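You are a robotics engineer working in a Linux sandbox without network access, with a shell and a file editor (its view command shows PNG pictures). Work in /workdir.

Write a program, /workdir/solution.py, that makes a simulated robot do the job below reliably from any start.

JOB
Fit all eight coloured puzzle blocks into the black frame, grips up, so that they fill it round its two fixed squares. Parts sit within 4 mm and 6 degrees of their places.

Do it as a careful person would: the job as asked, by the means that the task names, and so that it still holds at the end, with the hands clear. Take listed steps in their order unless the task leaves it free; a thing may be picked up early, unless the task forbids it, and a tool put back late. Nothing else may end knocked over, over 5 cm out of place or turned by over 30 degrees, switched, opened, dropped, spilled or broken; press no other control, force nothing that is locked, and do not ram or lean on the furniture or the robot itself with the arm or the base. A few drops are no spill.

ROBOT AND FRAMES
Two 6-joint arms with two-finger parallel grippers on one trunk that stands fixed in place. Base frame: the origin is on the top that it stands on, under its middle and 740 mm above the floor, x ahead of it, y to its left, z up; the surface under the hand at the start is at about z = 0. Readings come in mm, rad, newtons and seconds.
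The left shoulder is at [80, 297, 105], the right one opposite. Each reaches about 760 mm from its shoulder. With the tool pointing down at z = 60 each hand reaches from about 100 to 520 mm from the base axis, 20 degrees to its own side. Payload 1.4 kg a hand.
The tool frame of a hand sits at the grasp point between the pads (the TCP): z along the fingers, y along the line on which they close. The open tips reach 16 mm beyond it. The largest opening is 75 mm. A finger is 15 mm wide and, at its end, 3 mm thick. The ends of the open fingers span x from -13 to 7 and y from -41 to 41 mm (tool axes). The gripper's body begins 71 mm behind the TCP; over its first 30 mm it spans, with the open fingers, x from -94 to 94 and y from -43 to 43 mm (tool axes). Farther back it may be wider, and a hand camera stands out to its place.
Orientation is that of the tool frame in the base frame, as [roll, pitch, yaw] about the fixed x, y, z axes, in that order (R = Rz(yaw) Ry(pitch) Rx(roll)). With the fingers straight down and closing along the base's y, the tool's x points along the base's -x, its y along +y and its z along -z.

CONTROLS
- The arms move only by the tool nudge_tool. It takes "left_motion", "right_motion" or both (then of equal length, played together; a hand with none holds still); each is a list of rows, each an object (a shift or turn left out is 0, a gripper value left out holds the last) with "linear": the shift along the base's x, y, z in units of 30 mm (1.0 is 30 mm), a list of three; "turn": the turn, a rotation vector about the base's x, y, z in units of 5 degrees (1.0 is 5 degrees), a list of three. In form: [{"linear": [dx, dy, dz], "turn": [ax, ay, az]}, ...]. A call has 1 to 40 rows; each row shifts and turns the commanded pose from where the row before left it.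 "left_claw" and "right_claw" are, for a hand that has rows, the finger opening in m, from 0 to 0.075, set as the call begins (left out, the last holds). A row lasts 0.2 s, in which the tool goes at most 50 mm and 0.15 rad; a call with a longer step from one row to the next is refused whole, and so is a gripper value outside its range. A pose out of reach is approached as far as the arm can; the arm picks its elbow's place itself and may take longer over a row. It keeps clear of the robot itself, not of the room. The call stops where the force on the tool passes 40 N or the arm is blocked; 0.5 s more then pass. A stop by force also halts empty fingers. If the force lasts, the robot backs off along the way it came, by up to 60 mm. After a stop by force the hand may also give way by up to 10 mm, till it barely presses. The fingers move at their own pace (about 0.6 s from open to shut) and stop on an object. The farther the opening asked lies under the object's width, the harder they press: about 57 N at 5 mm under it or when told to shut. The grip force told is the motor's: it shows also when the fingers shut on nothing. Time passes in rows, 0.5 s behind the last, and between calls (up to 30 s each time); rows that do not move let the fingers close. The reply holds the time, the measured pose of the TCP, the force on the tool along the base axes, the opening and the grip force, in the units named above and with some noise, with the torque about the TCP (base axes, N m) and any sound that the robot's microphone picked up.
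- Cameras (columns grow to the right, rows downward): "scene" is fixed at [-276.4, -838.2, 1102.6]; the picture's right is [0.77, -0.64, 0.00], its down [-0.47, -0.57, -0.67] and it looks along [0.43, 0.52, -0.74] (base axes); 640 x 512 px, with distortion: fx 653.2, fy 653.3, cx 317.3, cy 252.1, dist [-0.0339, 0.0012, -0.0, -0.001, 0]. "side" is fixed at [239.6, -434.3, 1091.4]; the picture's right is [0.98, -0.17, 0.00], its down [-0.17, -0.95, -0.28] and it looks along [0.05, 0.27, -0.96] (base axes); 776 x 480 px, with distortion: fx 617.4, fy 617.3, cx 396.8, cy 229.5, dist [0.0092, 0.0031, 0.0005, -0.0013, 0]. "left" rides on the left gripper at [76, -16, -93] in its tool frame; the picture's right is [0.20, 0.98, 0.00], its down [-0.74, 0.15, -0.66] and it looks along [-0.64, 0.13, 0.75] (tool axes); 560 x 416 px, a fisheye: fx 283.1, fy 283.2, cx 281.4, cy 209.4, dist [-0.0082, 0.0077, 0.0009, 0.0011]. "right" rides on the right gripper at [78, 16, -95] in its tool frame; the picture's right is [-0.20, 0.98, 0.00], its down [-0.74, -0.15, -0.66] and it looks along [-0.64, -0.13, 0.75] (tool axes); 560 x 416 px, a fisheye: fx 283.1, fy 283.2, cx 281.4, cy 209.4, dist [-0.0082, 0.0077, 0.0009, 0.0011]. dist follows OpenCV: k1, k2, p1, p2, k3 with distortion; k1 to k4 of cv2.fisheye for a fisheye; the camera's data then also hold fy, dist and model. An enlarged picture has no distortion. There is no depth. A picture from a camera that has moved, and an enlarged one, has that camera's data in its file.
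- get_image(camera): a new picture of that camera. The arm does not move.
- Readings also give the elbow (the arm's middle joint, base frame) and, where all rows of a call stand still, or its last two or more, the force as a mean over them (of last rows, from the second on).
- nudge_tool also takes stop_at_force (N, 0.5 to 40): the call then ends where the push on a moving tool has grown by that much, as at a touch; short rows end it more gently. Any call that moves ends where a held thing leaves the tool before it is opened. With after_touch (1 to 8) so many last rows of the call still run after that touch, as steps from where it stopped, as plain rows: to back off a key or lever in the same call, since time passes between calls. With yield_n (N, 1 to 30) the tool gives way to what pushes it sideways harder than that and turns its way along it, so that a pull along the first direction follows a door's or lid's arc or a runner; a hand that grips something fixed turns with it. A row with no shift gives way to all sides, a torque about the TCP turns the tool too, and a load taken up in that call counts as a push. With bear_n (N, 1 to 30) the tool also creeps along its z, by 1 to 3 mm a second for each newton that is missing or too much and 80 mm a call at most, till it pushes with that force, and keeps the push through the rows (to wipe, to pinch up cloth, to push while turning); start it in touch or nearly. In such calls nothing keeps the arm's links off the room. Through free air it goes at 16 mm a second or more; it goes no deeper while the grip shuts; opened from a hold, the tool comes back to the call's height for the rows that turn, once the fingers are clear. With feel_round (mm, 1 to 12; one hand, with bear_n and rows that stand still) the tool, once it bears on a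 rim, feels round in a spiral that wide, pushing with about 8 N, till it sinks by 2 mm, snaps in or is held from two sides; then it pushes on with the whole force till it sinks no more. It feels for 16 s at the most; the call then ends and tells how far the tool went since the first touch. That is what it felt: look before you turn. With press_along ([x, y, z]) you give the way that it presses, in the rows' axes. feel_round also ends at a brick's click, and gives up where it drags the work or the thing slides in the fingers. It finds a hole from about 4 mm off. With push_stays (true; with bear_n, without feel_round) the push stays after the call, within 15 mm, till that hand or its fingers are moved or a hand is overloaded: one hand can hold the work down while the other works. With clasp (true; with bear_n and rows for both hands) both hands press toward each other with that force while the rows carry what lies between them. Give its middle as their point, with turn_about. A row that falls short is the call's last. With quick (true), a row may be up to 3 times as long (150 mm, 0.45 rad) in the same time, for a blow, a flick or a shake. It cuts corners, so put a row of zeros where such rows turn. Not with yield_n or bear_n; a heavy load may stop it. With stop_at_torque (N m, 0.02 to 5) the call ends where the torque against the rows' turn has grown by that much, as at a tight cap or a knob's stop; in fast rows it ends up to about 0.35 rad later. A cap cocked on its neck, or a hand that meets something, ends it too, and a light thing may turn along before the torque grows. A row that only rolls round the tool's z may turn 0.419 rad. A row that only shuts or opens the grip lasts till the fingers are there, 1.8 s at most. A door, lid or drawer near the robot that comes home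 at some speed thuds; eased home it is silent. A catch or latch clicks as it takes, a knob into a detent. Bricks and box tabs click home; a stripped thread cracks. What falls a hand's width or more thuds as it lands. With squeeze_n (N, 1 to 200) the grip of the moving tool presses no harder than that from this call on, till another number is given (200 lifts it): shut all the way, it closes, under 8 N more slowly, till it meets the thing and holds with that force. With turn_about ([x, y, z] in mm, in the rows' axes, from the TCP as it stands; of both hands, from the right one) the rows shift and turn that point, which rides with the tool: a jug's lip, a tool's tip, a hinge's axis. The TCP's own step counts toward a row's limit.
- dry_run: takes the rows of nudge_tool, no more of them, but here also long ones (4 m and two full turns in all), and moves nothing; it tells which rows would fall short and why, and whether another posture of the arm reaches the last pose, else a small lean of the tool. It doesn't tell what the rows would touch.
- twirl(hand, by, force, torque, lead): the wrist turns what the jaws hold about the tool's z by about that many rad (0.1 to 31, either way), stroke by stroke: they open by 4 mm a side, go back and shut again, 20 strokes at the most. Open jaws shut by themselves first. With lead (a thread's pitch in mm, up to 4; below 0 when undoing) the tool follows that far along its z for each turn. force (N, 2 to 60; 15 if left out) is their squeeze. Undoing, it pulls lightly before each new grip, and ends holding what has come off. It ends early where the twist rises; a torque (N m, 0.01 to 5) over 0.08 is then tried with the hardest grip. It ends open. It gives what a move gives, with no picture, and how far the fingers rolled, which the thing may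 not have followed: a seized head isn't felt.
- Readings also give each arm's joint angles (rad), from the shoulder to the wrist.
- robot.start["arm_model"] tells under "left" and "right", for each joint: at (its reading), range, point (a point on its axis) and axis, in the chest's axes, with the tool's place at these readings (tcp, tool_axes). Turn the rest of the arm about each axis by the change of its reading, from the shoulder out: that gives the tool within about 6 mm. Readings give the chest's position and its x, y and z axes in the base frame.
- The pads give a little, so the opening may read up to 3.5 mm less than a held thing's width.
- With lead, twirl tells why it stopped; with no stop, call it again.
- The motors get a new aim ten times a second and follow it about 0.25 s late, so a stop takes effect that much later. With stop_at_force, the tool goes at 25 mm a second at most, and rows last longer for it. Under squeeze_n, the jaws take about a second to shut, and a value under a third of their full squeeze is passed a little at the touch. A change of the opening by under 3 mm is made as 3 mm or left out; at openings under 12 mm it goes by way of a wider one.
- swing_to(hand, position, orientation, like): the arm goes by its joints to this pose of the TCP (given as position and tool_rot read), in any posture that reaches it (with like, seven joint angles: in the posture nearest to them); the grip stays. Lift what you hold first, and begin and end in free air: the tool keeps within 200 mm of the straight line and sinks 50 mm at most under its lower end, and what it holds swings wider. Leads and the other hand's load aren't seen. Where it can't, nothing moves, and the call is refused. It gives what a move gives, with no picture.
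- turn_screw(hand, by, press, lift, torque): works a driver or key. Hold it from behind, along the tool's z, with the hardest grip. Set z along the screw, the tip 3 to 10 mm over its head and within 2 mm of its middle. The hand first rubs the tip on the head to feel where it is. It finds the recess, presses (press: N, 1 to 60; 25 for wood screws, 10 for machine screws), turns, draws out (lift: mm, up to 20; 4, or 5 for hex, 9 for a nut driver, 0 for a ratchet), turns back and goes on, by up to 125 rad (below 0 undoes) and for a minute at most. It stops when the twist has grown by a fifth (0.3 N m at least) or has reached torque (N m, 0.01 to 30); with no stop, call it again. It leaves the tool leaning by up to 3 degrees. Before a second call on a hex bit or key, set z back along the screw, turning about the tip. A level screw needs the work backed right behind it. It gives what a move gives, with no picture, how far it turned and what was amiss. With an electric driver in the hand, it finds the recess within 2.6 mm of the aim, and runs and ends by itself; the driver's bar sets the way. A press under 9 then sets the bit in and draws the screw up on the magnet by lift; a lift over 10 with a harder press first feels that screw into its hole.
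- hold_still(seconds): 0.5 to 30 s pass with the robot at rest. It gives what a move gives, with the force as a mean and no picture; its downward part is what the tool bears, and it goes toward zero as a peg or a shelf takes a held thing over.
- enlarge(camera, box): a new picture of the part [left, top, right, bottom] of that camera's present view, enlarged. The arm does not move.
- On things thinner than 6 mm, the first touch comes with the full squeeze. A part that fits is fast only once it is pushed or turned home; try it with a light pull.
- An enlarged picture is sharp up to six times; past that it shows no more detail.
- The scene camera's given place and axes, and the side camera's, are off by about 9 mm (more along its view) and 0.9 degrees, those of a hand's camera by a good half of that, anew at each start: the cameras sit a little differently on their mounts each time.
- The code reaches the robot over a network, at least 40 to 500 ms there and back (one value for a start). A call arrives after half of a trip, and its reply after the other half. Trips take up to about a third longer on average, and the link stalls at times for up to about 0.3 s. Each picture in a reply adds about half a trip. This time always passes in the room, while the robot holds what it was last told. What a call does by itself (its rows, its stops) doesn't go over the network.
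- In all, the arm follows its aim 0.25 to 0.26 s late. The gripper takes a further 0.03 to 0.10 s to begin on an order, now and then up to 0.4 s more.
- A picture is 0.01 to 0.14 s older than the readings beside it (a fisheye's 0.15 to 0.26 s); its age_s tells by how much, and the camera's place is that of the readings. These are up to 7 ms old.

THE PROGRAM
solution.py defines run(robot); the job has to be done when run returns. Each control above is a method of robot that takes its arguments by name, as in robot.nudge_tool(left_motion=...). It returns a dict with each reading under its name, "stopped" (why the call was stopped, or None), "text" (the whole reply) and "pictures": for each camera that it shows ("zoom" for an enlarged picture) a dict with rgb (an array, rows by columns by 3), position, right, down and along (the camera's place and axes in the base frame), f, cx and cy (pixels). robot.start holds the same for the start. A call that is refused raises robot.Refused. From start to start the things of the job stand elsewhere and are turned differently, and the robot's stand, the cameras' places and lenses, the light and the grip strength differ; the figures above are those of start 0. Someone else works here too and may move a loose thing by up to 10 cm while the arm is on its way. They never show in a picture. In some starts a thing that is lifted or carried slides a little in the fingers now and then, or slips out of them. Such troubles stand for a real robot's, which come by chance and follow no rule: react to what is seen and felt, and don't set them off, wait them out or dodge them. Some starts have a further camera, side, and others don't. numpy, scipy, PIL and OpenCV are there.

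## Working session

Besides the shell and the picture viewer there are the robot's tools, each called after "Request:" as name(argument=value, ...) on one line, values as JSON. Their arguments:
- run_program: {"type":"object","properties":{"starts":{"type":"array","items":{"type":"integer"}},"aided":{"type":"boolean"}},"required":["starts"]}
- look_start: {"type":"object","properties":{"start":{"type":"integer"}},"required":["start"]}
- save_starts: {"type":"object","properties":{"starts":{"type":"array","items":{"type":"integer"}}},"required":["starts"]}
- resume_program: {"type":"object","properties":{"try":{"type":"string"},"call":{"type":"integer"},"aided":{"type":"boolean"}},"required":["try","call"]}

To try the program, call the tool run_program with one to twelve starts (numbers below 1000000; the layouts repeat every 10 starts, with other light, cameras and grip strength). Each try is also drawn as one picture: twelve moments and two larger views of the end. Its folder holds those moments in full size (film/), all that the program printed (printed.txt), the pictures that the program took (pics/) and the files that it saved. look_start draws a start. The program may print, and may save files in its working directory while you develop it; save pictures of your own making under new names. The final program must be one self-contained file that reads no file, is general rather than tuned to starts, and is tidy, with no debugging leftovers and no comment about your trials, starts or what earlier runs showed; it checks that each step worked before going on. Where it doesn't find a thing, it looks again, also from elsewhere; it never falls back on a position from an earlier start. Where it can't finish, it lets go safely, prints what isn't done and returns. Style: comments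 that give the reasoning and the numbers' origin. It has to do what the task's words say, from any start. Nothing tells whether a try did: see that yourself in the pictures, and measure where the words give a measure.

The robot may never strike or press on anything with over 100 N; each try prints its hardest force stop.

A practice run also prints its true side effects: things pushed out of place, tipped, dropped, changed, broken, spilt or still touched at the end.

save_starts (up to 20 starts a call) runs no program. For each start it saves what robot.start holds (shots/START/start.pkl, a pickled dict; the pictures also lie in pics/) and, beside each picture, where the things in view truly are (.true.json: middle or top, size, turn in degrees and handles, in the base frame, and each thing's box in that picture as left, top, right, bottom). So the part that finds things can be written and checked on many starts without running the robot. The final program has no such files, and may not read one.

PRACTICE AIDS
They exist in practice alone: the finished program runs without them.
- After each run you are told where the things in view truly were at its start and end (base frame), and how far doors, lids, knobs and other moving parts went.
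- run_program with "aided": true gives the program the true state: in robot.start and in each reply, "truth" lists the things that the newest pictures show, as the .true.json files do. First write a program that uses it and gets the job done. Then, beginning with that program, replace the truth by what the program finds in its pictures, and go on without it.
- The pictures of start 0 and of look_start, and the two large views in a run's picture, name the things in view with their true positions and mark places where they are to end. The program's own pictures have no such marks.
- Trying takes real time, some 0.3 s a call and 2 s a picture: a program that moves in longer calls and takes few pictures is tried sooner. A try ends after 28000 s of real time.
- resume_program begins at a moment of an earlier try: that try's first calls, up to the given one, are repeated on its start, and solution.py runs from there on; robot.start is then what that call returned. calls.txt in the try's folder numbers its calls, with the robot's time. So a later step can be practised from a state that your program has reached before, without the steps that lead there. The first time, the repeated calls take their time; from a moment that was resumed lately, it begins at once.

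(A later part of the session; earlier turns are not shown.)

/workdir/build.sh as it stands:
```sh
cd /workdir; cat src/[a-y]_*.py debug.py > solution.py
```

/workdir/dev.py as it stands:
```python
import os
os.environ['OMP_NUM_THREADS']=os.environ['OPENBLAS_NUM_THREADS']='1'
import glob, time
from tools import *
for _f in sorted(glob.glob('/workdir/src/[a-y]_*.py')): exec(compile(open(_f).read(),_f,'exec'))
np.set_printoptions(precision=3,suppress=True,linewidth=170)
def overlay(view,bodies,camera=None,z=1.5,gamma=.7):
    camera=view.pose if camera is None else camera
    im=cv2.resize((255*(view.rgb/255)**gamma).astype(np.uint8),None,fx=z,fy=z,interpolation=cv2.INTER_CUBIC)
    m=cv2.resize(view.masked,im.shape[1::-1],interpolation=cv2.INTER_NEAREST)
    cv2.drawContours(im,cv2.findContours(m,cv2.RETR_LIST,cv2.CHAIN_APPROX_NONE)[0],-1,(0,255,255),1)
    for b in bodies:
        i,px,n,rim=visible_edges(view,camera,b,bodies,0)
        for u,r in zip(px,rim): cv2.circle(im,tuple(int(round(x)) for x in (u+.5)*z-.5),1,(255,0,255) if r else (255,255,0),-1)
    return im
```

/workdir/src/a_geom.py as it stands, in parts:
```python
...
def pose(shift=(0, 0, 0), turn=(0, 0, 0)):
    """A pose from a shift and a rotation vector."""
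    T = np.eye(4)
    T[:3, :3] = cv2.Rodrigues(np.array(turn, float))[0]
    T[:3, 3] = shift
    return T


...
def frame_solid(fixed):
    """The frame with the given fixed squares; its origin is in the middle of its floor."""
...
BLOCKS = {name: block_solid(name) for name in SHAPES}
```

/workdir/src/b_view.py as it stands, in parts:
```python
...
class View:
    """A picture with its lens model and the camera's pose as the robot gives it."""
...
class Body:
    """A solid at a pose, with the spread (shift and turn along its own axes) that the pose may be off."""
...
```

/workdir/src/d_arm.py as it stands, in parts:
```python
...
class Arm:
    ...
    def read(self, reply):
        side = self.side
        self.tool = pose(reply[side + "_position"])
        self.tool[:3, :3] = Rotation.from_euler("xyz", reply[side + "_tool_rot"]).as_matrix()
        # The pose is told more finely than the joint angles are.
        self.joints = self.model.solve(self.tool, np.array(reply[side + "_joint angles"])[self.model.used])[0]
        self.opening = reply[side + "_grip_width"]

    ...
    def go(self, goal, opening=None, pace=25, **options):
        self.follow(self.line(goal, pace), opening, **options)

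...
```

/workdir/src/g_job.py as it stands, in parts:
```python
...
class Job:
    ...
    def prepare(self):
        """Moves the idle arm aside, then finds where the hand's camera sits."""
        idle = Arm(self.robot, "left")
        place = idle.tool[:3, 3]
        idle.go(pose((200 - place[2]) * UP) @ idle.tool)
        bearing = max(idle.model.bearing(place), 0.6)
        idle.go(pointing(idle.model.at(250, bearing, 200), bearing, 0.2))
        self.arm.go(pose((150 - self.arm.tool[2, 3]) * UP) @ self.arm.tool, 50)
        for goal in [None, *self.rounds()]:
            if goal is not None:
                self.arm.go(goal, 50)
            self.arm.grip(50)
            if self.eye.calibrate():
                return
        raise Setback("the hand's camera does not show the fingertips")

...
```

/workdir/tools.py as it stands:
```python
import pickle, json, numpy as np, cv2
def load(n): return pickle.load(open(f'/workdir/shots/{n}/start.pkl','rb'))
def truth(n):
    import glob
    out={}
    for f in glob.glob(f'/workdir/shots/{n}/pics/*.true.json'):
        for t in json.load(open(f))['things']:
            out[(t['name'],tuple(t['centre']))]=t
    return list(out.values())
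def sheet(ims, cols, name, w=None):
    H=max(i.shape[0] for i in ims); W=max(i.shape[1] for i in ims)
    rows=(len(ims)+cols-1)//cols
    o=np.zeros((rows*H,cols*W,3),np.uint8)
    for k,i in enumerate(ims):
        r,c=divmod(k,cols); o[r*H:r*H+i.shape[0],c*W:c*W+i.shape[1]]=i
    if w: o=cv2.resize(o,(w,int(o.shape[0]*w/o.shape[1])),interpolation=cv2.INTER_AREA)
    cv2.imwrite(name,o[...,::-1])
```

Request:
run_program(starts=[8], aided=true)

```text
start 8: the program ran to its end; ended at 4 s after 2 calls; force stops 0; side effects: none; picture: runs/007_start8/film.png
truly, at the start (base frame, mm): puzzle block middle [156.0, 32.0, 22.0], turned -57.0 degrees; puzzle block middle [344.0, -22.0, 22.0], turned -122.0 degrees; puzzle block middle [255.0, -315.0, 22.0], turned 69.0 degrees; puzzle block middle [125.0, -73.0, 22.0], turned -149.0 degrees; puzzle block middle [474.0, -136.0, 22.0], turned 10.0 degrees; puzzle block middle [549.0, -417.0, 22.0], turned 81.0 degrees; puzzle block middle [197.0, -180.0, 22.0], turned 100.0 degrees; puzzle block middle [355.0, -400.0, 22.0], turned 136.0 degrees; puzzle frame middle [378.0, -237.0, 16.0], turned -45.0 degrees; puzzle board middle [378.0, -237.0, 7.0], turned -45.0 degrees; orange t-shirt middle [307.0, 210.0, 35.0], its own corners (two of the hem, then the upper outer ends) [[247.0, 164.0, 2.0], [295.0, 227.0, 2.0], [392.0, 148.0, 1.0], [209.0, 229.0, 1.0]], the middle of its top edge [412.0, 229.0, 2.0], 17% lying open; green t-shirt middle [828.0, -309.0, 38.0], its own corners (two of the hem, then the upper outer ends) [[884.0, -333.0, 2.0], [820.0, -321.0, 1.0], [771.0, -227.0, 1.0], [852.0, -259.0, 1.0]], the middle of its top edge [812.0, -285.0, 64.0], 16% lying open
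truly, at the end (base frame, mm): puzzle block middle [156.0, 32.0, 22.0], turned -57.0 degrees; puzzle block middle [344.0, -22.0, 22.0], turned -122.0 degrees; puzzle block middle [255.0, -315.0, 22.0], turned 69.0 degrees; puzzle block middle [125.0, -73.0, 22.0], turned -149.0 degrees; puzzle block middle [474.0, -136.0, 22.0], turned 10.0 degrees; puzzle block middle [549.0, -417.0, 22.0], turned 81.0 degrees; puzzle block middle [197.0, -180.0, 22.0], turned 100.0 degrees; puzzle block middle [355.0, -400.0, 22.0], turned 136.0 degrees; puzzle frame middle [378.0, -237.0, 16.0], turned -45.0 degrees; puzzle board middle [378.0, -237.0, 7.0], turned -45.0 degrees; orange t-shirt middle [307.0, 210.0, 35.0], its own corners (two of the hem, then the upper outer ends) [[247.0, 164.0, 2.0], [295.0, 227.0, 2.0], [392.0, 148.0, 1.0], [209.0, 229.0, 1.0]], the middle of its top edge [412.0, 229.0, 2.0], 17% lying open; green t-shirt middle [828.0, -309.0, 38.0], its own corners (two of the hem, then the upper outer ends) [[884.0, -333.0, 2.0], [820.0, -321.0, 1.0], [771.0, -227.0, 1.0], [852.0, -259.0, 1.0]], the middle of its top edge [812.0, -285.0, 64.0], 16% lying open
STOPPED 2 stopped in row 8 (left hand): the arm was blocked (forearm on something outside); the commanded pose is now the measured one
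Traceback (most recent call last):
  File "solution.py", line 1219, in run
    try: _run(Logged(robot))
         ~~~~^^^^^^^^^^^^^^^
  File "solution.py", line 1184, in run
    Job(robot).work()
    ~~~~~~~~~~~~~~~^^
  File "solution.py", line 1168, in work
    self.prepare()
    ~~~~~~~~~~~~^^
  File "solution.py", line 859, in prepare
    idle.go(pointing(idle.model.at(250, bearing, 200), bearing, 0.2))
    ~~~~~~~^^^^^^^^^^^^^^^^^^^^^^^^^^^^^^^^^^^^^^^^^^^^^^^^^^^^^^^^^^
  File "solution.py", line 596, in go
    self.follow(self.line(goal, pace), opening, **options)
    ~~~~~~~~~~~^^^^^^^^^^^^^^^^^^^^^^^^^^^^^^^^^^^^^^^^^^^
  File "solution.py", line 571, in follow
    self.play([ready, *aims, aims[-1]], opening, **options)
    ~~~~~~~~~^^^^^^^^^^^^^^^^^^^^^^^^^^^^^^^^^^^^^^^^^^^^^^
  File "solution.py", line 561, in play
    raise Stopped(reply["stopped"])
<run_path>.Stopped: stopped in row 8 (left hand): the arm was blocked (forearm on something outside); the commanded pose is now the measured one
```

View /workdir/runs/007_start8/film.png

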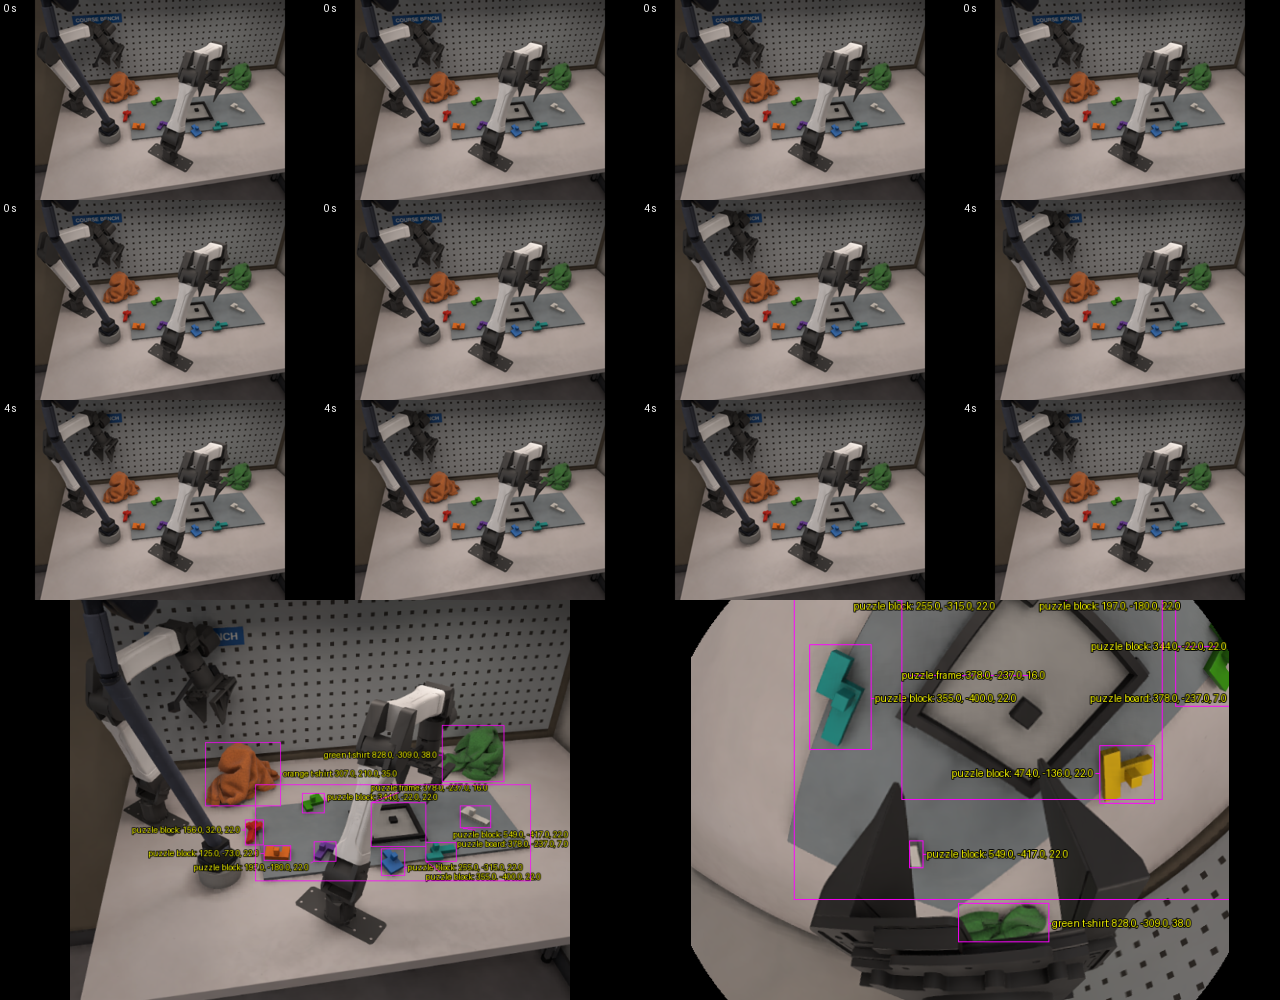

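```bash
cd /workdir; wc -l src/* ; cat runs/007_start8/calls.txt | cut -c1-200; python -c "
import pickle
L=pickle.load(open('runs/007_start8/log.pkl','rb'))
for n,k,r in L: print({a:b for a,b in r.items() if a.startswith('left')})
from tools import *
for n in range(10):
    s=load(n); print(n,s['left_position'],s['left_elbow'],s['right_position'],s['right_elbow'])
"
```

```text
  163 src/a_geom.py
  208 src/b_view.py
   83 src/c_find.py
  154 src/d_arm.py
   73 src/e_eye.py
   95 src/f_plan.py
  408 src/g_job.py
 1184 total
1 1.5 s nudge_tool
2 3.7 s nudge_tool
{'left_position': [303.3, 243.4, 195.4], 'left_tool_rot': [-3.003, 0.473, -3.114], 'left_force': [-1.8, 0.1, -1.8], 'left_moment': [0.01, -0.03, 0.02], 'left_grip_width': 74.9, 'left_gripper_force': 0.0, 'left_joint angles': [0.166, -0.333, 0.0, 1.852, 1.136, 1.522, 0.173], 'left_elbow': [-5.1, 310.9, 354.2], "left joints allow a turn about the tool's z of": [2.443, -1.92]}
{'left_position': [278.0, 271.0, 214.5], 'left_tool_rot': [-2.899, 0.283, -3.077], 'left_force': [-4.2, -7.6, 2.5], 'left_moment': [0.51, -0.44, -0.05], 'left_grip_width': 74.4, 'left_gripper_force': 0.0, 'left_joint angles': [-0.049, -0.241, 0.0, 1.681, 1.415, 1.332, 0.014], 'left_elbow': [16.9, 297.9, 361.1], "left joints allow a turn about the tool's z of": [2.269, -2.094]}
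0 [301.9, 242.6, 177.9] [-14.1, 313.0, 351.0] [397.6, -293.7, 124.1] [193.0, -299.0, 343.0]
1 [299.1, 243.3, 128.0] [97.9, 292.9, 368.1] [398.9, -294.6, 121.0] [195.1, -299.0, 342.2]
2 [299.7, 241.8, 114.3] [98.2, 292.8, 368.1] [165.5, -535.8, 121.3] [77.1, -326.2, 368.9]
3 [397.8, 294.1, 112.7] [192.0, 299.0, 344.0] [398.7, -293.6, 121.3] [195.0, -299.0, 343.1]
4 [299.2, 242.1, 119.6] [97.9, 292.9, 368.0] [399.0, -294.6, 122.1] [195.1, -299.1, 343.0]
5 [302.0, 243.1, 178.2] [-14.1, 313.0, 351.0] [157.2, -538.1, 124.5] [75.1, -324.9, 368.9]
6 [299.7, 242.7, 123.7] [98.0, 293.0, 368.0] [398.0, -293.8, 121.8] [195.1, -298.9, 343.0]
7 [300.0, 242.7, 134.9] [99.0, 292.0, 367.9] [397.9, -294.1, 121.3] [195.1, -299.0, 342.0]
8 [302.3, 242.6, 178.5] [-13.9, 312.9, 350.9] [397.9, -293.1, 123.9] [194.0, -298.8, 343.0]
9 [298.9, 242.6, 125.2] [97.8, 292.0, 367.9] [398.7, -293.5, 121.8] [195.1, -299.0, 343.0]
```

```bash
cd /workdir; python - <<'E'
from dev import *
ims=[]
for n in (0,1,2,3,4,5):
    s=load(n); ims.append(s['pictures']['scene']['rgb'])
sheet(ims,3,'view/s.png',w=1700)
E
```

```text
(no output)
```

View /workdir/view/s.png

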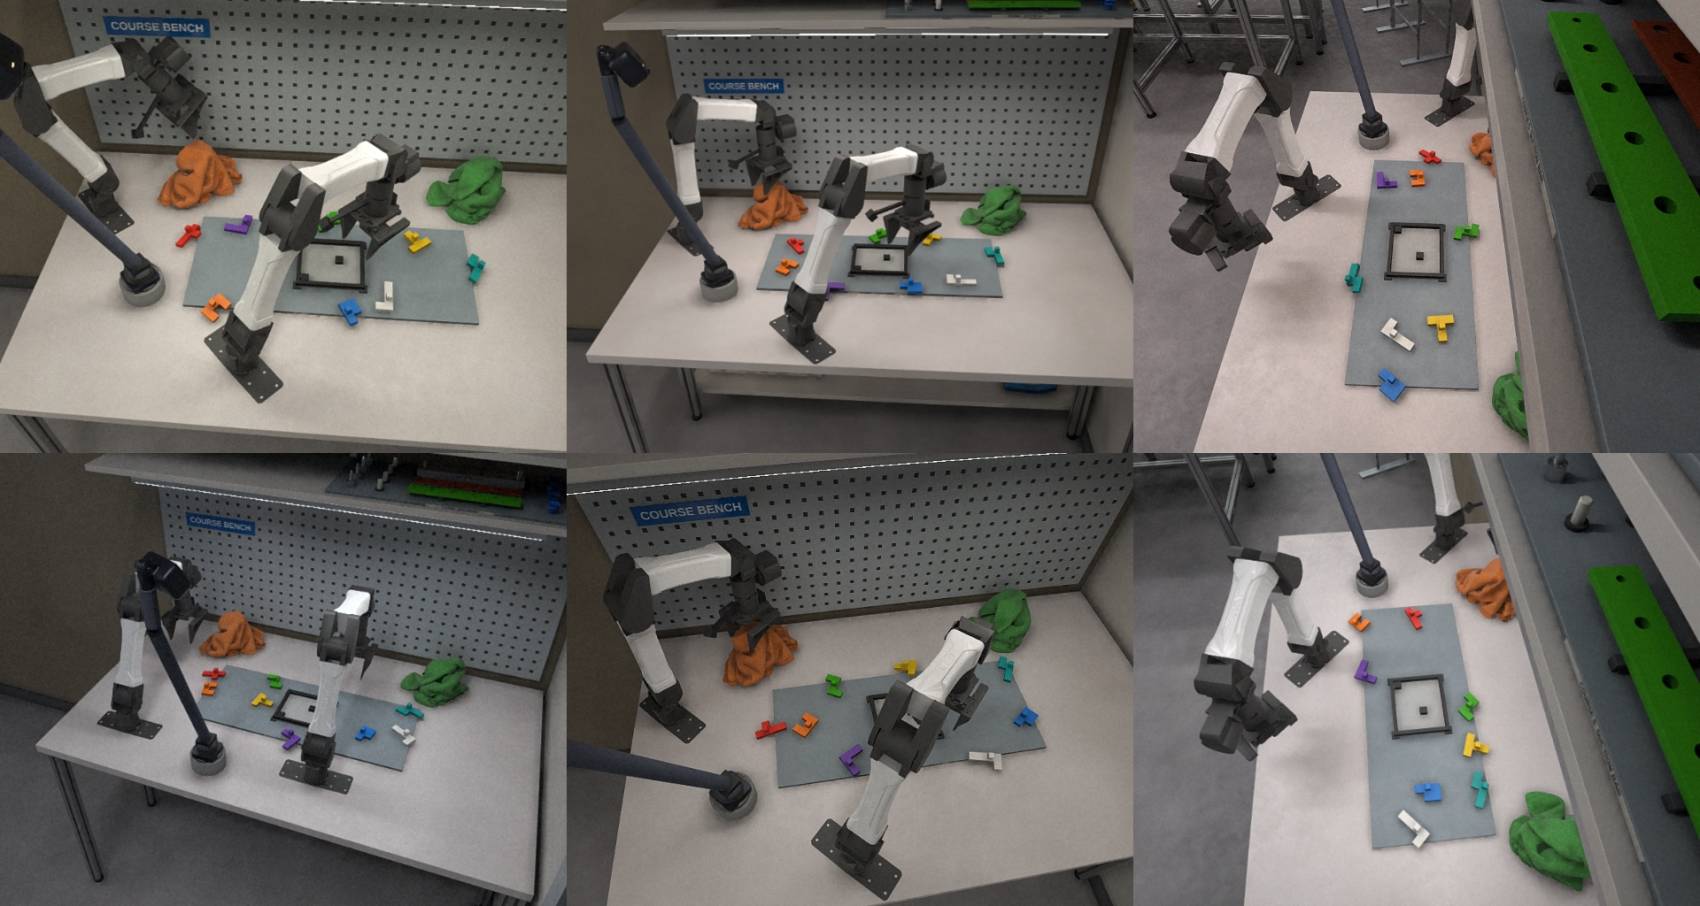

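```bash
cd /workdir; python - <<'E'
s=open('src/g_job.py').read()
a=s.index('        """Moves the idle arm aside'); b=s.index('        self.arm.go(pose((150')
s=s[:a]+'        """Finds where the hand\'s camera sits."""\n'+s[b:]
open('src/g_job.py','w').write(s)
E
sh build.sh
```

```text
(no output)
```

Request:
run_program(starts=[8], aided=true)

```text
start 8: the program ran to its end; ended at 778 s after 634 calls; force stops 0; side effects: none; picture: runs/008_start8/film.png
truly, at the start (base frame, mm): puzzle block middle [156.0, 32.0, 22.0], turned -57.0 degrees; puzzle block middle [344.0, -22.0, 22.0], turned -122.0 degrees; puzzle block middle [255.0, -315.0, 22.0], turned 69.0 degrees; puzzle block middle [125.0, -73.0, 22.0], turned -149.0 degrees; puzzle block middle [474.0, -136.0, 22.0], turned 10.0 degrees; puzzle block middle [549.0, -417.0, 22.0], turned 81.0 degrees; puzzle block middle [197.0, -180.0, 22.0], turned 100.0 degrees; puzzle block middle [355.0, -400.0, 22.0], turned 136.0 degrees; puzzle frame middle [378.0, -237.0, 16.0], turned -45.0 degrees; puzzle board middle [378.0, -237.0, 7.0], turned -45.0 degrees; orange t-shirt middle [307.0, 210.0, 35.0], its own corners (two of the hem, then the upper outer ends) [[247.0, 164.0, 2.0], [295.0, 227.0, 2.0], [392.0, 148.0, 1.0], [209.0, 229.0, 1.0]], the middle of its top edge [412.0, 229.0, 2.0], 17% lying open; green t-shirt middle [828.0, -309.0, 38.0], its own corners (two of the hem, then the upper outer ends) [[884.0, -333.0, 2.0], [820.0, -321.0, 1.0], [771.0, -227.0, 1.0], [852.0, -259.0, 1.0]], the middle of its top edge [812.0, -285.0, 64.0], 16% lying open
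truly, at the end (base frame, mm): puzzle block middle [356.0, -189.0, 27.0], turned -45.0 degrees; puzzle block middle [385.0, -203.0, 27.0], turned -44.0 degrees; puzzle block middle [421.0, -223.0, 27.0], turned -45.0 degrees; puzzle block middle [436.0, -251.0, 27.0], turned -45.0 degrees; puzzle block middle [343.0, -217.0, 27.0], turned -45.0 degrees; puzzle block middle [372.0, -260.0, 27.0], turned -44.0 degrees; puzzle block middle [386.0, -288.0, 27.0], turned -45.0 degrees; puzzle block middle [343.0, -259.0, 27.0], turned -45.0 degrees; puzzle frame middle [379.0, -237.0, 16.0], turned -45.0 degrees; puzzle board middle [378.0, -237.0, 7.0], turned -45.0 degrees; orange t-shirt middle [307.0, 210.0, 35.0], its own corners (two of the hem, then the upper outer ends) [[247.0, 164.0, 2.0], [295.0, 227.0, 2.0], [392.0, 148.0, 1.0], [209.0, 229.0, 1.0]], the middle of its top edge [412.0, 229.0, 2.0], 17% lying open; green t-shirt middle [828.0, -309.0, 38.0], its own corners (two of the hem, then the upper outer ends) [[884.0, -333.0, 2.0], [820.0, -321.0, 1.0], [771.0, -227.0, 1.0], [852.0, -259.0, 1.0]], the middle of its top edge [812.0, -285.0, 64.0], 16% lying open

trim [-0.58 -0.24  0.01] [-2.18  1.27 -0.18]
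trim [-0.48 -0.16  0.01] [-1.71  1.18 -0.14]
   [151] sight fra 0.78/50 yel 0.62/79 pur 0.62/13 blu 0.83/59 ora 0.98/42 tea 0.81/83 red 1.00/14 gre 0.89/72 whi 0.63/57
gate white [1.5  0.39 0.09] 13.10 0.50 [0.25 0.27 0.67] 0.30
trim [-1.5  -0.39 -0.09] [-4.77  4.48  1.7 ]
trim [-1.3 -0.6 -0.1] [-4.8   3.04  1.84]
trim [-1.52 -0.39 -0.1 ] [-4.8   4.61  1.88]
trim [-1.3 -0.6 -0.1] [-4.8   3.04  1.84]
trim [-1.09 -0.52 -0.1 ] [-4.05  2.52  1.81]
trim [-1.11 -0.46 -0.1 ] [-3.89  2.85  1.91]
trim [-0.89 -0.37 -0.1 ] [-3.1   2.34  1.89]
trim [-0.75 -0.51 -0.1 ] [-3.12  1.29  1.86]
trim [-0.75 -0.51 -0.1 ] [-3.12  1.29  1.86]
trim [-0.65 -0.3  -0.1 ] [-2.27  1.72  1.91]
   [152] sight fra 0.79/48 yel 0.63/78 pur 0.75/12 blu 0.97/59 ora 0.90/42 tea 0.73/81 red 1.00/11 gre 0.81/73 whi 0.61/59
gate white [1.29 0.19 0.11] 13.15 0.31 [0.24 0.3  0.69] 0.26
trim [-1.29 -0.19 -0.11] [-3.6   4.52  2.12]
trim [-1.12  0.08 -0.23] [-2.19  5.25  4.16]
trim [-0.55  0.54  0.05] [-0.09  3.81 -0.85]
trim [-0.47  0.02  0.05] [-1.27  1.66 -0.86]
trim [-0.66  0.36  0.05] [-0.85  3.61 -0.76]
trim [-0.39 -0.66  0.16] [-3.15 -1.44 -2.84]
trim [-0.25  0.42  0.18] [ 0.1   1.83 -3.09]
trim [-0.13 -0.33  0.17] [-1.61 -1.23 -2.94]
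trim [-0.6   0.62  0.18] [-0.27  3.91 -3.03]
trim [-0.21  0.21  0.06] [-0.09  1.35 -0.97]
   [153] sight fra 0.91/47 yel 0.81/78 pur 0.67/9 blu 0.74/53 ora 0.76/37 tea 0.55/73 red 0.57/7 gre 0.70/66 whi 0.65/52
entered [1.05 0.79 0.68] 5.81 1.79
   [154] sight fra 0.90/42 yel 0.70/87 pur 0.62/8 blu 0.96/55 ora 0.91/34 tea 0.57/77 red 0.92/12 gre 0.64/69 whi 0.86/50
floor [-0.38  0.6  -0.21] 2.40 2.97
trim [ 0.62 -0.3   0.9 ] [ -1.07  -6.23 -15.85]
trim [ 0.16 -0.44  0.28] [-1.36 -3.07 -4.97]
trim [ 0.1  -0.32  0.06] [-0.74 -1.7  -1.01]
trim [-0.17 -0.25  0.07] [-1.24 -0.45 -1.11]
trim [ 0.3  -0.07  0.06] [ 0.47 -1.59 -1.09]
   [155] sight fra 0.83/48 yel 0.81/81 pur 0.67/12 blu 0.92/66 ora 0.91/47 tea 0.77/74 red 0.92/13 gre 0.74/65 whi 0.78/49
trimmed [-0.58  0.42  0.64] 2.52 2.91
   [156] sight fra 0.86/106 yel 0.58/64 pur 0.70/27 blu 0.92/52 ora 0.91/44 tea 0.86/59 red 0.72/67 gre 0.94/81 whi 0.86/51
   [157] sight fra 0.92/185 yel 0.92/38 pur 0.72/25 blu 0.90/31 ora 1.00/35 tea 0.95/61 red 0.90/69 gre 0.91/75 whi 0.90/49
placed yel [-0.22  0.59 -0.29] pur [ 0.28  0.5  -0.14] blu [ 0.33 -0.38  0.08] ora [ 0.54 -0.53 -0.14] tea [0.42 0.69 0.05] red [ 0.51  1.18 -0.26] gre [-0.19  1.11  0.54] whi [-0.73  0.64  0.5 ]
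```

View /workdir/runs/008_start8/film.png

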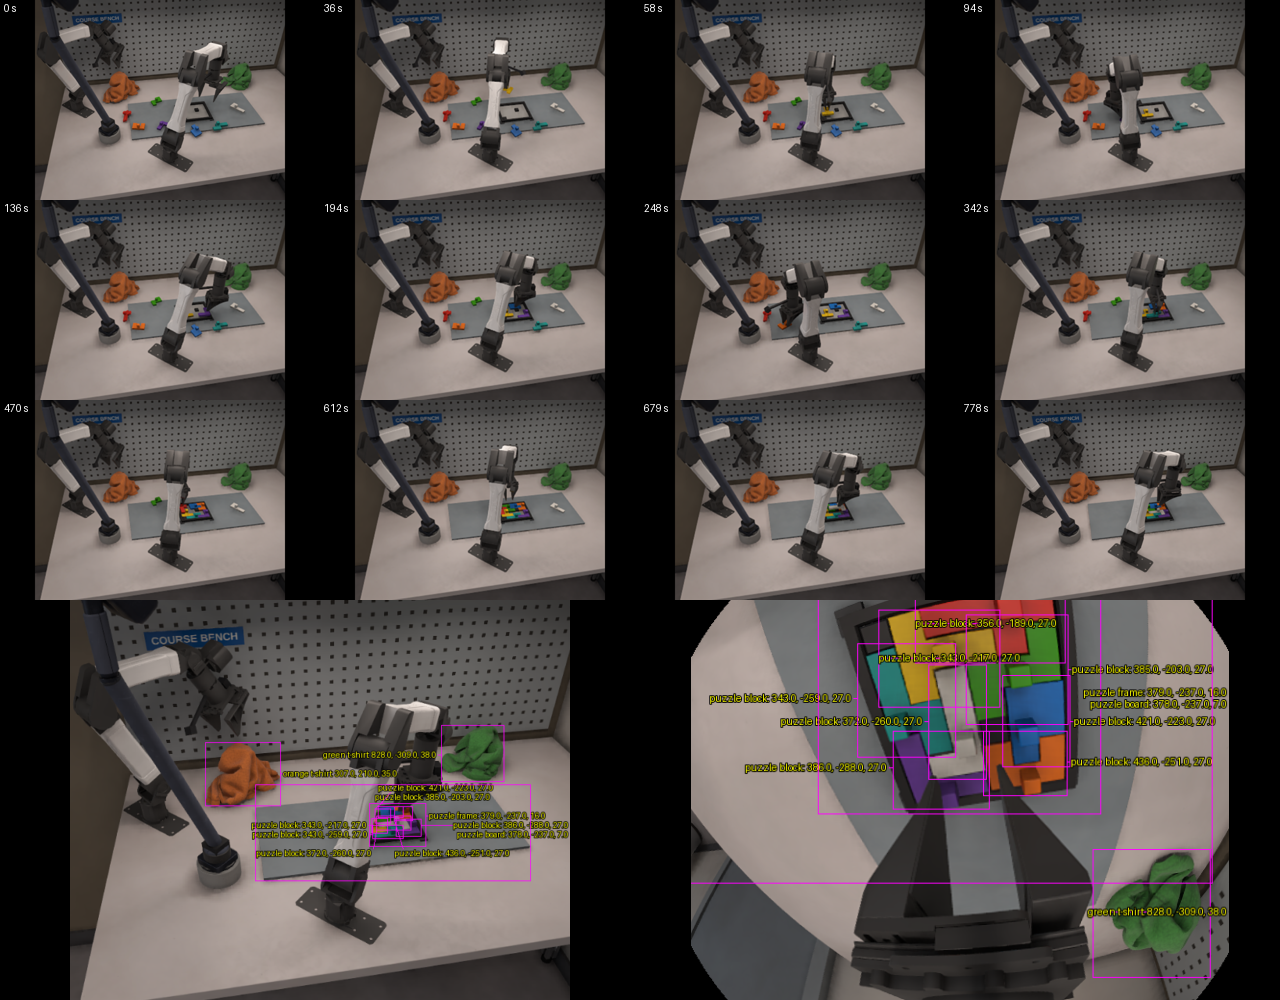

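```bash
cd /workdir; grep -v '^trim \|sight' runs/008_start8/printed.txt | cut -c1-170 | head -190
```

```text
   [1] inspect fra 0.94/370
   [2] close fra 0.96/371
squares [(2, 2), (6, 5)] [0.01 0.05 0.95 1.  ]
   [3] inspect yel 1.00/119
   [4] close yel 0.91/135
block yellow [ 478.52 -125.77   11.55    0.03   -0.05    0.16] True
   [5] close yel 0.91/127
take 35 [ 1.43 -2.11 -0.29  1.13  0.29  0.04]
   [6] close yel 0.89/126
take 0 [ 0.21 -0.23 -1.42 -0.06  0.06  0.11]
gripped 12.00
   [7] close yel 0.94/87
held [ 0.09 -0.17  0.2  -0.4   0.57 -0.26]
gate yellow [ 0.83  0.31 -0.03] 13.86 0.11 [ 0.12  0.07 -0.03] 0.87
gate yellow [-0.72  0.49 -0.37] 14.11 0.30 [ 0.12  0.07 -0.03] 0.87
gate yellow [ 0.33 -0.02  0.11] 14.02 0.14 [ 0.12  0.07 -0.03] 0.87
entered [0.84 0.49 0.14] 6.09 1.63
floor [0.41 0.79 0.33] 0.49 1.60
trimmed [-0.08 -0.63 -0.1 ] 0.46 1.32
placed yel [-0.16 -1.03 -0.11]
   [18] inspect pur 0.91/148
   [19] close pur 0.82/160
block purple [ 251.34 -119.99   12.55    0.03   -0.07    1.67] True
   [20] close pur 0.85/137
take 35 [ 1.7  -1.97 -1.55 -0.18  0.19 -0.29]
   [21] close pur 0.83/143
take 0 [-2.18 -0.45  0.57  0.37  0.02 -0.13]
   [22] close pur 0.77/140
take 0 [-0.74 -1.26 -0.56  0.53 -0.13 -0.12]
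gripped 12.00
   [23] close pur 0.93/120
held [ 0.01 -1.46  0.19 -0.4   0.36 -0.24]
gate purple [-0.35  0.69 -0.13] 13.37 1.65 [-0.3   0.14 -0.22] 0.56
gate purple [-0.76 -0.02  0.05] 13.31 1.72 [-0.33  0.14 -0.23] 0.53
gate purple [-0.36 -0.08  0.07] 13.40 1.83 [-0.33  0.13 -0.23] 0.51
gate purple [-0.27  0.23  0.12] 13.62 1.84 [-0.33  0.13 -0.23] 0.52
entered [-0.35  0.49 -0.2 ] 6.46 2.85
floor [ 0.77  0.3  -0.06] 0.58 0.08
trimmed [ 0.2  -0.08  0.24] 0.62 1.44
placed yel [-0.48 -1.33 -0.4 ] pur [ 0.47  0.15 -0.32]
   [35] inspect blu 0.91/95
   [36] close blu 0.81/134
block blue [ 271.22 -315.      9.64    0.34    0.03   -1.95] True
   [37] close blu 0.86/104
take 35 [-2.45  0.97  3.71  1.03  0.11  0.03]
   [38] close blu 0.86/115
take 0 [ 0.11 -0.99 -1.91  0.63 -0.22 -0.05]
gripped 12.00
   [39] close blu 0.92/75
held [ 0.16  1.22  0.16 -0.11 -0.28  0.4 ]
gate blue [-0.22  0.28 -0.26] 15.52 0.66 [-0.25 -0.32 -0.32] 0.54
entered [-0.23 -0.07 -0.62] 5.90 1.58
floor [ 1.85  0.53 -0.07] 0.52 0.37
trimmed [ 0.73 -0.49 -0.33] 0.32 0.16
placed yel [-0.11 -1.7  -0.04] pur [ 0.64 -0.04 -0.4 ] blu [ 0.72 -0.31 -0.36]
   [48] inspect ora 0.93/134
   [49] close ora 0.80/161
block orange [106.36 -58.62  12.71   0.06   0.04  -1.04] False
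   [50] close ora 0.90/123
take 35 [ 1.6   2.17  0.12  0.02  0.73 -0.49]
   [51] close ora 0.76/121
take 0 [-1.08  2.61 -0.74 -0.03  0.44  0.04]
   [52] close ora 0.76/120
take 0 [-0.03  0.23  1.81  0.47  0.15  0.08]
gripped 12.00
   [53] close ora 0.95/85
held [ 0.02 -0.11 -0.06 -0.05 -0.07  0.1 ]
down 41.60 38.70
down 41.40 35.70
down 40.80 32.70
   [54] inspect ora 1.00/110
   [55] close ora 0.84/143
block orange [140.96 -79.93  10.95   0.07   0.02  -0.28] True
   [56] close ora 0.89/134
take 35 [ 3.82  0.17  3.18  0.19  1.27 -0.37]
   [57] close ora 0.81/129
take 0 [-0.58  1.56 -0.12 -0.15  0.14  0.32]
gripped 12.00
   [58] close ora 0.88/94
held [-0.1   1.45 -0.61 -0.05  0.07 -0.07]
gate orange [-0.17  1.71 -0.34] 14.01 0.12 [ 0.   -0.14 -0.06] 0.82
gate orange [ 0.56 -0.61  0.  ] 13.73 0.77 [-0.02 -0.13 -0.09] 0.76
gate orange [ 0.95 -0.23  0.04] 14.03 0.79 [-0.03 -0.12 -0.1 ] 0.74
gate orange [0.3  0.41 0.05] 14.27 0.60 [-0.04 -0.12 -0.12] 0.73
gate orange [0.29 0.32 0.06] 14.23 0.75 [-0.05 -0.12 -0.13] 0.72
entered [ 0.75  0.65 -0.09] 4.89 1.80
floor [0.65 0.78 0.02] 0.21 0.63
trimmed [0.16 0.07 0.02] 0.46 0.62
placed yel [-0.8  -1.81 -0.16] pur [ 0.12 -0.22 -0.58] blu [ 0.18 -0.35 -0.53] ora [ 0.04 -0.59 -0.11]
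   [71] inspect tea 1.00/79
   [72] close tea 0.86/123
block teal [ 358.29 -390.86    7.45    0.01   -0.04   -0.79] True
   [73] close tea 0.78/132
take 35 [ 3.43 -1.26  2.28  1.43  0.43 -0.45]
   [74] close tea 0.75/114
take 0 [ 2.51 -0.39 -0.53  0.25  0.46 -0.34]
   [75] close tea 0.81/115
take 0 [ 0.19 -1.64  1.09  0.27 -0.02 -0.06]
gripped 12.00
   [76] close tea 0.92/95
held [-1.98 -0.05 -0.03 -0.14 -0.12  0.85]
gate teal [ 1.45  1.22 -0.11] 15.23 0.06 [ 0.16 -0.19 -0.71] 0.58
gate teal [-0.05 -1.06 -0.19] 14.30 0.31 [ 0.16 -0.17 -0.74] 0.54
gate teal [-0.4   0.19 -0.13] 14.52 0.20 [ 0.18 -0.16 -0.76] 0.53
gate teal [-0.06 -0.14  0.05] 14.73 0.07 [ 0.17 -0.15 -0.77] 0.52
entered [ 0.45  0.11 -0.63] 6.06 1.94
floor [ 0.38  0.93 -0.68] 0.79 0.57
trimmed [ 0.04  0.17 -0.98] 0.82 0.37
placed yel [-0.29 -0.92 -0.23] pur [ 0.41  0.84 -0.29] blu [ 0.47  0.25 -0.34] ora [ 0.23  0.25 -0.12] tea [ 0.05 -0.15 -1.11]
   [88] inspect red 0.90/153
   [89] close red 0.91/169
block red [154.62  57.36   9.9    0.23  -0.61  -2.51] False
   [90] close red 0.93/140
take 35 [ 1.53 -6.17 -1.45  0.5   0.37  0.26]
   [91] close red 0.81/140
take 0 [-3.11  0.78  1.34  0.02 -0.13 -0.18]
   [92] close red 0.84/139
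take 0 [-0.84  0.75 -0.78  0.18 -0.35  0.07]
gripped 12.00
   [93] close red 0.85/118
held [ 0.58  0.33  0.33 -0.21 -0.09  0.48]
down 50.40 47.70
down 50.10 44.70
down 49.30 41.70
   [94] inspect red 1.00/116
   [95] close red 0.88/133
block red [206.09 -16.28  10.66   0.02  -0.09   2.59] True
   [96] close red 0.88/96
take 35 [ 4.43  0.49  3.12  0.58  0.98 -0.01]
   [97] close red 0.81/109
take 0 [0.49 0.93 0.4  0.15 0.16 0.09]
gripped 12.00
   [98] close red 0.89/87
held [ 0.53 -0.83  0.58 -0.4  -0.36  0.15]
gate red [-0.31  2.06 -0.2 ] 13.24 0.53 [ 0.17 -0.56  0.17] 0.42
gate red [-0.64  1.42 -0.07] 13.67 0.63 [ 0.13 -0.69  0.11] 0.30
gate red [ 0.25 -0.41 -0.02] 14.18 1.02 [ 0.08 -0.77  0.06] 0.22
gate red [ 0.38 -0.18 -0.03] 14.41 1.23 [ 0.08 -0.79  0.05] 0.21
gate red [ 0.43 -0.12 -0.09] 14.50 1.22 [ 0.09 -0.78  0.11] 0.21
entered [ 0.2  -2.3  -0.01] 12.77 1.74
gate red [ 0.48  1.9  -0.09] 12.81 0.53 [ 0.04 -0.81  0.19] 0.17
gate red [ 1.15 -0.85 -0.01] 12.67 0.71 [ 0.06 -0.77  0.21] 0.21
gate red [-0.43  0.01  0.07] 12.56 0.87 [ 0.07 -0.78  0.2 ] 0.20
gate red [-0.36  0.05  0.09] 12.68 0.77 [ 0.05 -0.78  0.19] 0.21
gate red [-0.37 -0.03  0.08] 12.59 0.91 [ 0.06 -0.75  0.2 ] 0.23
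entered [0.99 1.52 0.19] 6.65 2.28
floor [ 0.85  1.24 -0.11] 2.67 0.77
trimmed [0.68 0.93 0.06] 2.61 0.69
placed yel [-0.04 -0.2   0.15] pur [ 0.6   0.37 -0.22] blu [ 0.84 -0.2  -0.26] ora [ 0.74 -0.25 -0.11] tea [ 0.19 -0.33 -0.76] red [0.58 0.29 0.11]
   [117] inspect gre 1.00/127
   [118] close gre 0.78/134
block green [344.75  -5.47  14.16   0.    -0.1    2.56] True
   [119] close gre 0.89/118
take 35 [ 2.72  1.45  2.23 -0.27  1.43 -0.85]
   [120] close gre 0.84/133
take 0 [-0.97  1.83 -0.82  0.89 -0.15  0.18]
gripped 12.00
   [121] close gre 0.91/94
held [-0.13 -1.16 -0.15  1.24  0.14 -0.25]
gate green [-1.18  1.73 -0.49] 12.66 0.32 [ 0.33 -0.2   0.66] 0.37
gate green [ 0.88 -1.09  0.31] 11.68 0.88 [ 0.33 -0.2   0.65] 0.35
gate green [0.01 0.31 0.11] 12.12 0.66 [ 0.27 -0.17  0.73] 0.30
entered [0.56 0.64 0.87] 4.77 1.73
floor [-0.68  1.23  0.32] -0.26 0.11
trimmed [-0.71  0.71  0.36] -0.61 0.41
placed yel [-0.13 -0.09 -0.19] pur [ 0.74 -0.21 -0.43] blu [ 0.54 -0.46 -0.32] ora [ 0.64 -0.56 -0.07] tea [ 0.67 -0.75 -0.47] red [ 0.32  1.07 -0.5 ] gre [-0.28  0.94  0
   [132] inspect whi 0.96/123
   [133] close whi 0.92/142
block white [ 546.27 -411.53   13.13   -0.04   -0.05    1.4 ] False
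   [134] close whi 0.94/132
take 35 [-1.07  1.88 -3.18  0.05  0.19 -0.36]
   [135] close whi 0.88/130
take 0 [-1.38 -0.88 -0.86 -0.06  0.36  0.04]
gripped 12.00
   [136] close whi 0.92/105
held [-1.04  0.28  1.16  0.15  0.2  -0.03]
down 41.90 38.50
down 40.60 35.50
down 40.40 32.50
   [137] inspect whi 0.97/148
   [138] close whi 0.92/132
block white [ 497.75 -392.59   10.78   -0.04   -0.05    1.28] True
   [139] close whi 0.87/100
take 35 [ 2.78 -5.11 -0.25  1.84  0.11  0.65]
   [140] close whi 0.81/85
take 0 [-1.07 -2.   -1.33  0.32 -0.53 -0.17]
   [141] close whi 0.69/88
take 0 [ 0.08 -1.25  1.28 -0.13 -1.11 -0.39]
gripped 12.00
   [142] close whi 0.70/67
```

```bash
cd /workdir; cat >> dev.py <<'E'
def ov(run,n):
    f=glob.glob(f'/workdir/runs/{run:03d}_*/ov/{n:03d}.pkl')[0]; tag,d,B,cam=pickle.load(open(f,'rb'))
    v=View.__new__(View); v.__dict__.update(d); v.maps={}; v.rgb=cv2.imdecode(d['rgb'],-1).astype(np.float32); v.masked=cv2.imdecode(d['masked'],-1)
    return tag,v,B,cam
def fixed_of(run):
    import re
    t=open(glob.glob(f'/workdir/runs/{run:03d}_*/printed.txt')[0]).read(); m=re.findall(r'squares (\[.*?\])',t); return eval(m[-1]) if m else []
def bodies_of(run,B): return [Body(BLOCKS[n] if n!='frame' else frame_solid(fixed_of(run)),at,None,h) for n,at,ex,h,s,m in B]
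def show(run,ns,z=1.5,cols=2,name='view/s.png'):
    ims=[]
    for n in ns:
        tag,v,B,cam=ov(run,n); ims.append(overlay(v,bodies_of(run,B),cam,z))
    sheet(ims,cols,name)
E
python -c "
from dev import *
show(8,[63,104,151,157])"
```

```text
(no output)
```

View /workdir/view/s.png

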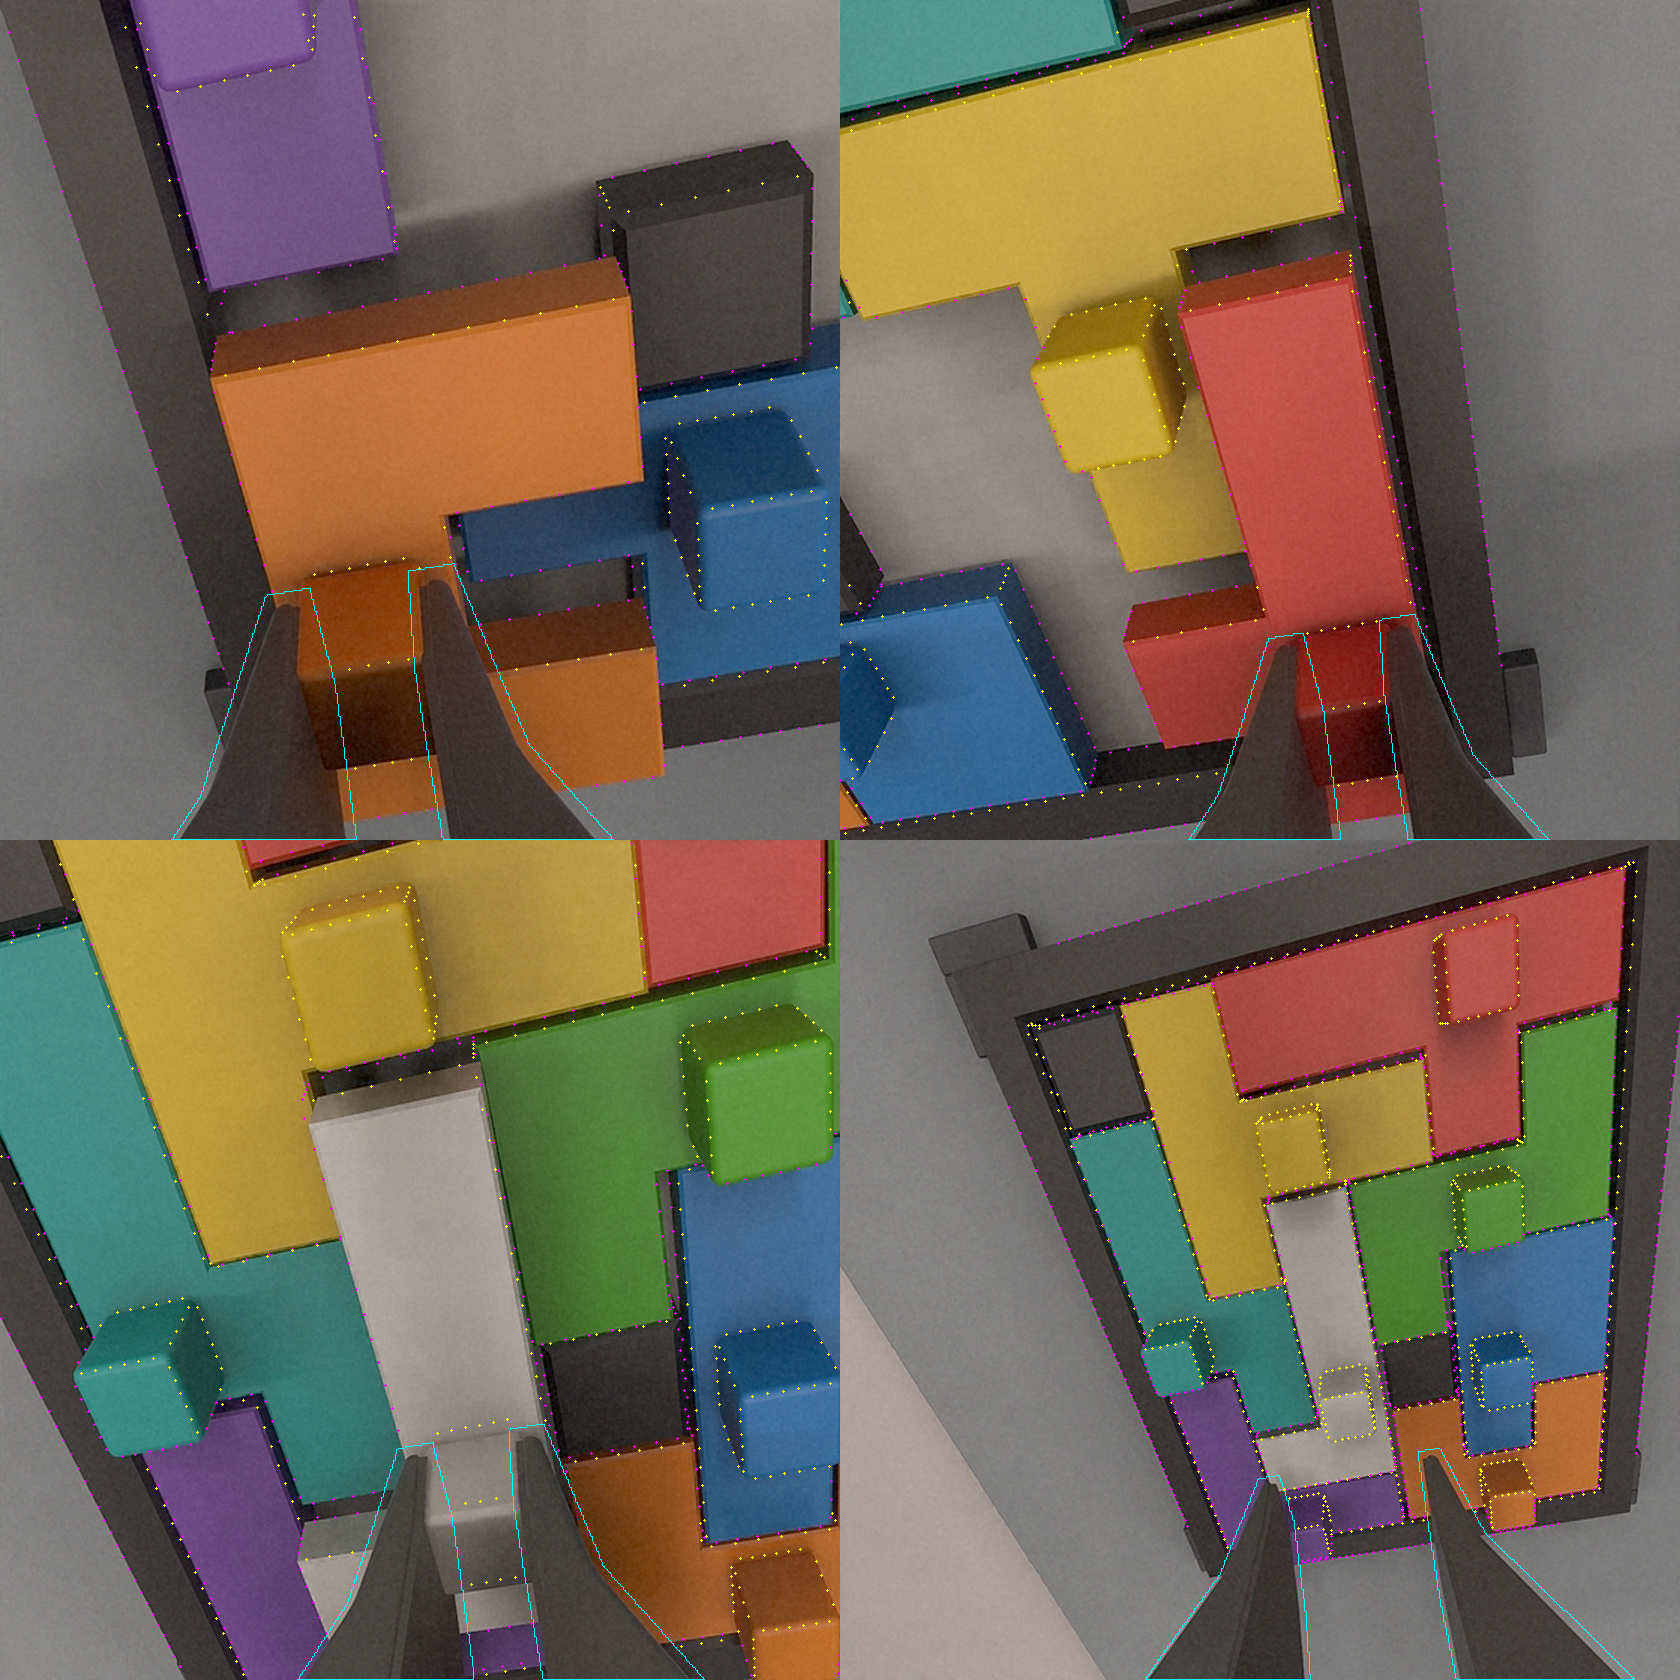

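```bash
cd /workdir; python - <<'E'
from dev import *
def crop(n,x,y,w=140,g=.5):
    tag,v,B,cam=ov(8,n); c=v.rgb[y:y+w,x:x+w]; c=c/max(np.percentile(c,99),1)
    return cv2.resize((255*np.clip(c,0,1)**g).astype(np.uint8),(560,560),interpolation=cv2.INTER_CUBIC)
tag,v,B,cam=ov(8,12); tag,v2,B,cam=ov(8,9)
sheet([crop(63,385,80,180),crop(63,70,130),crop(104,260,110),crop(104,20,360,180),(255*(v.rgb/255)**.5).astype(np.uint8),(255*(v2.rgb/255)**.5).astype(np.uint8)],3,'view/s.png')
E
```

```text
(no output)
```

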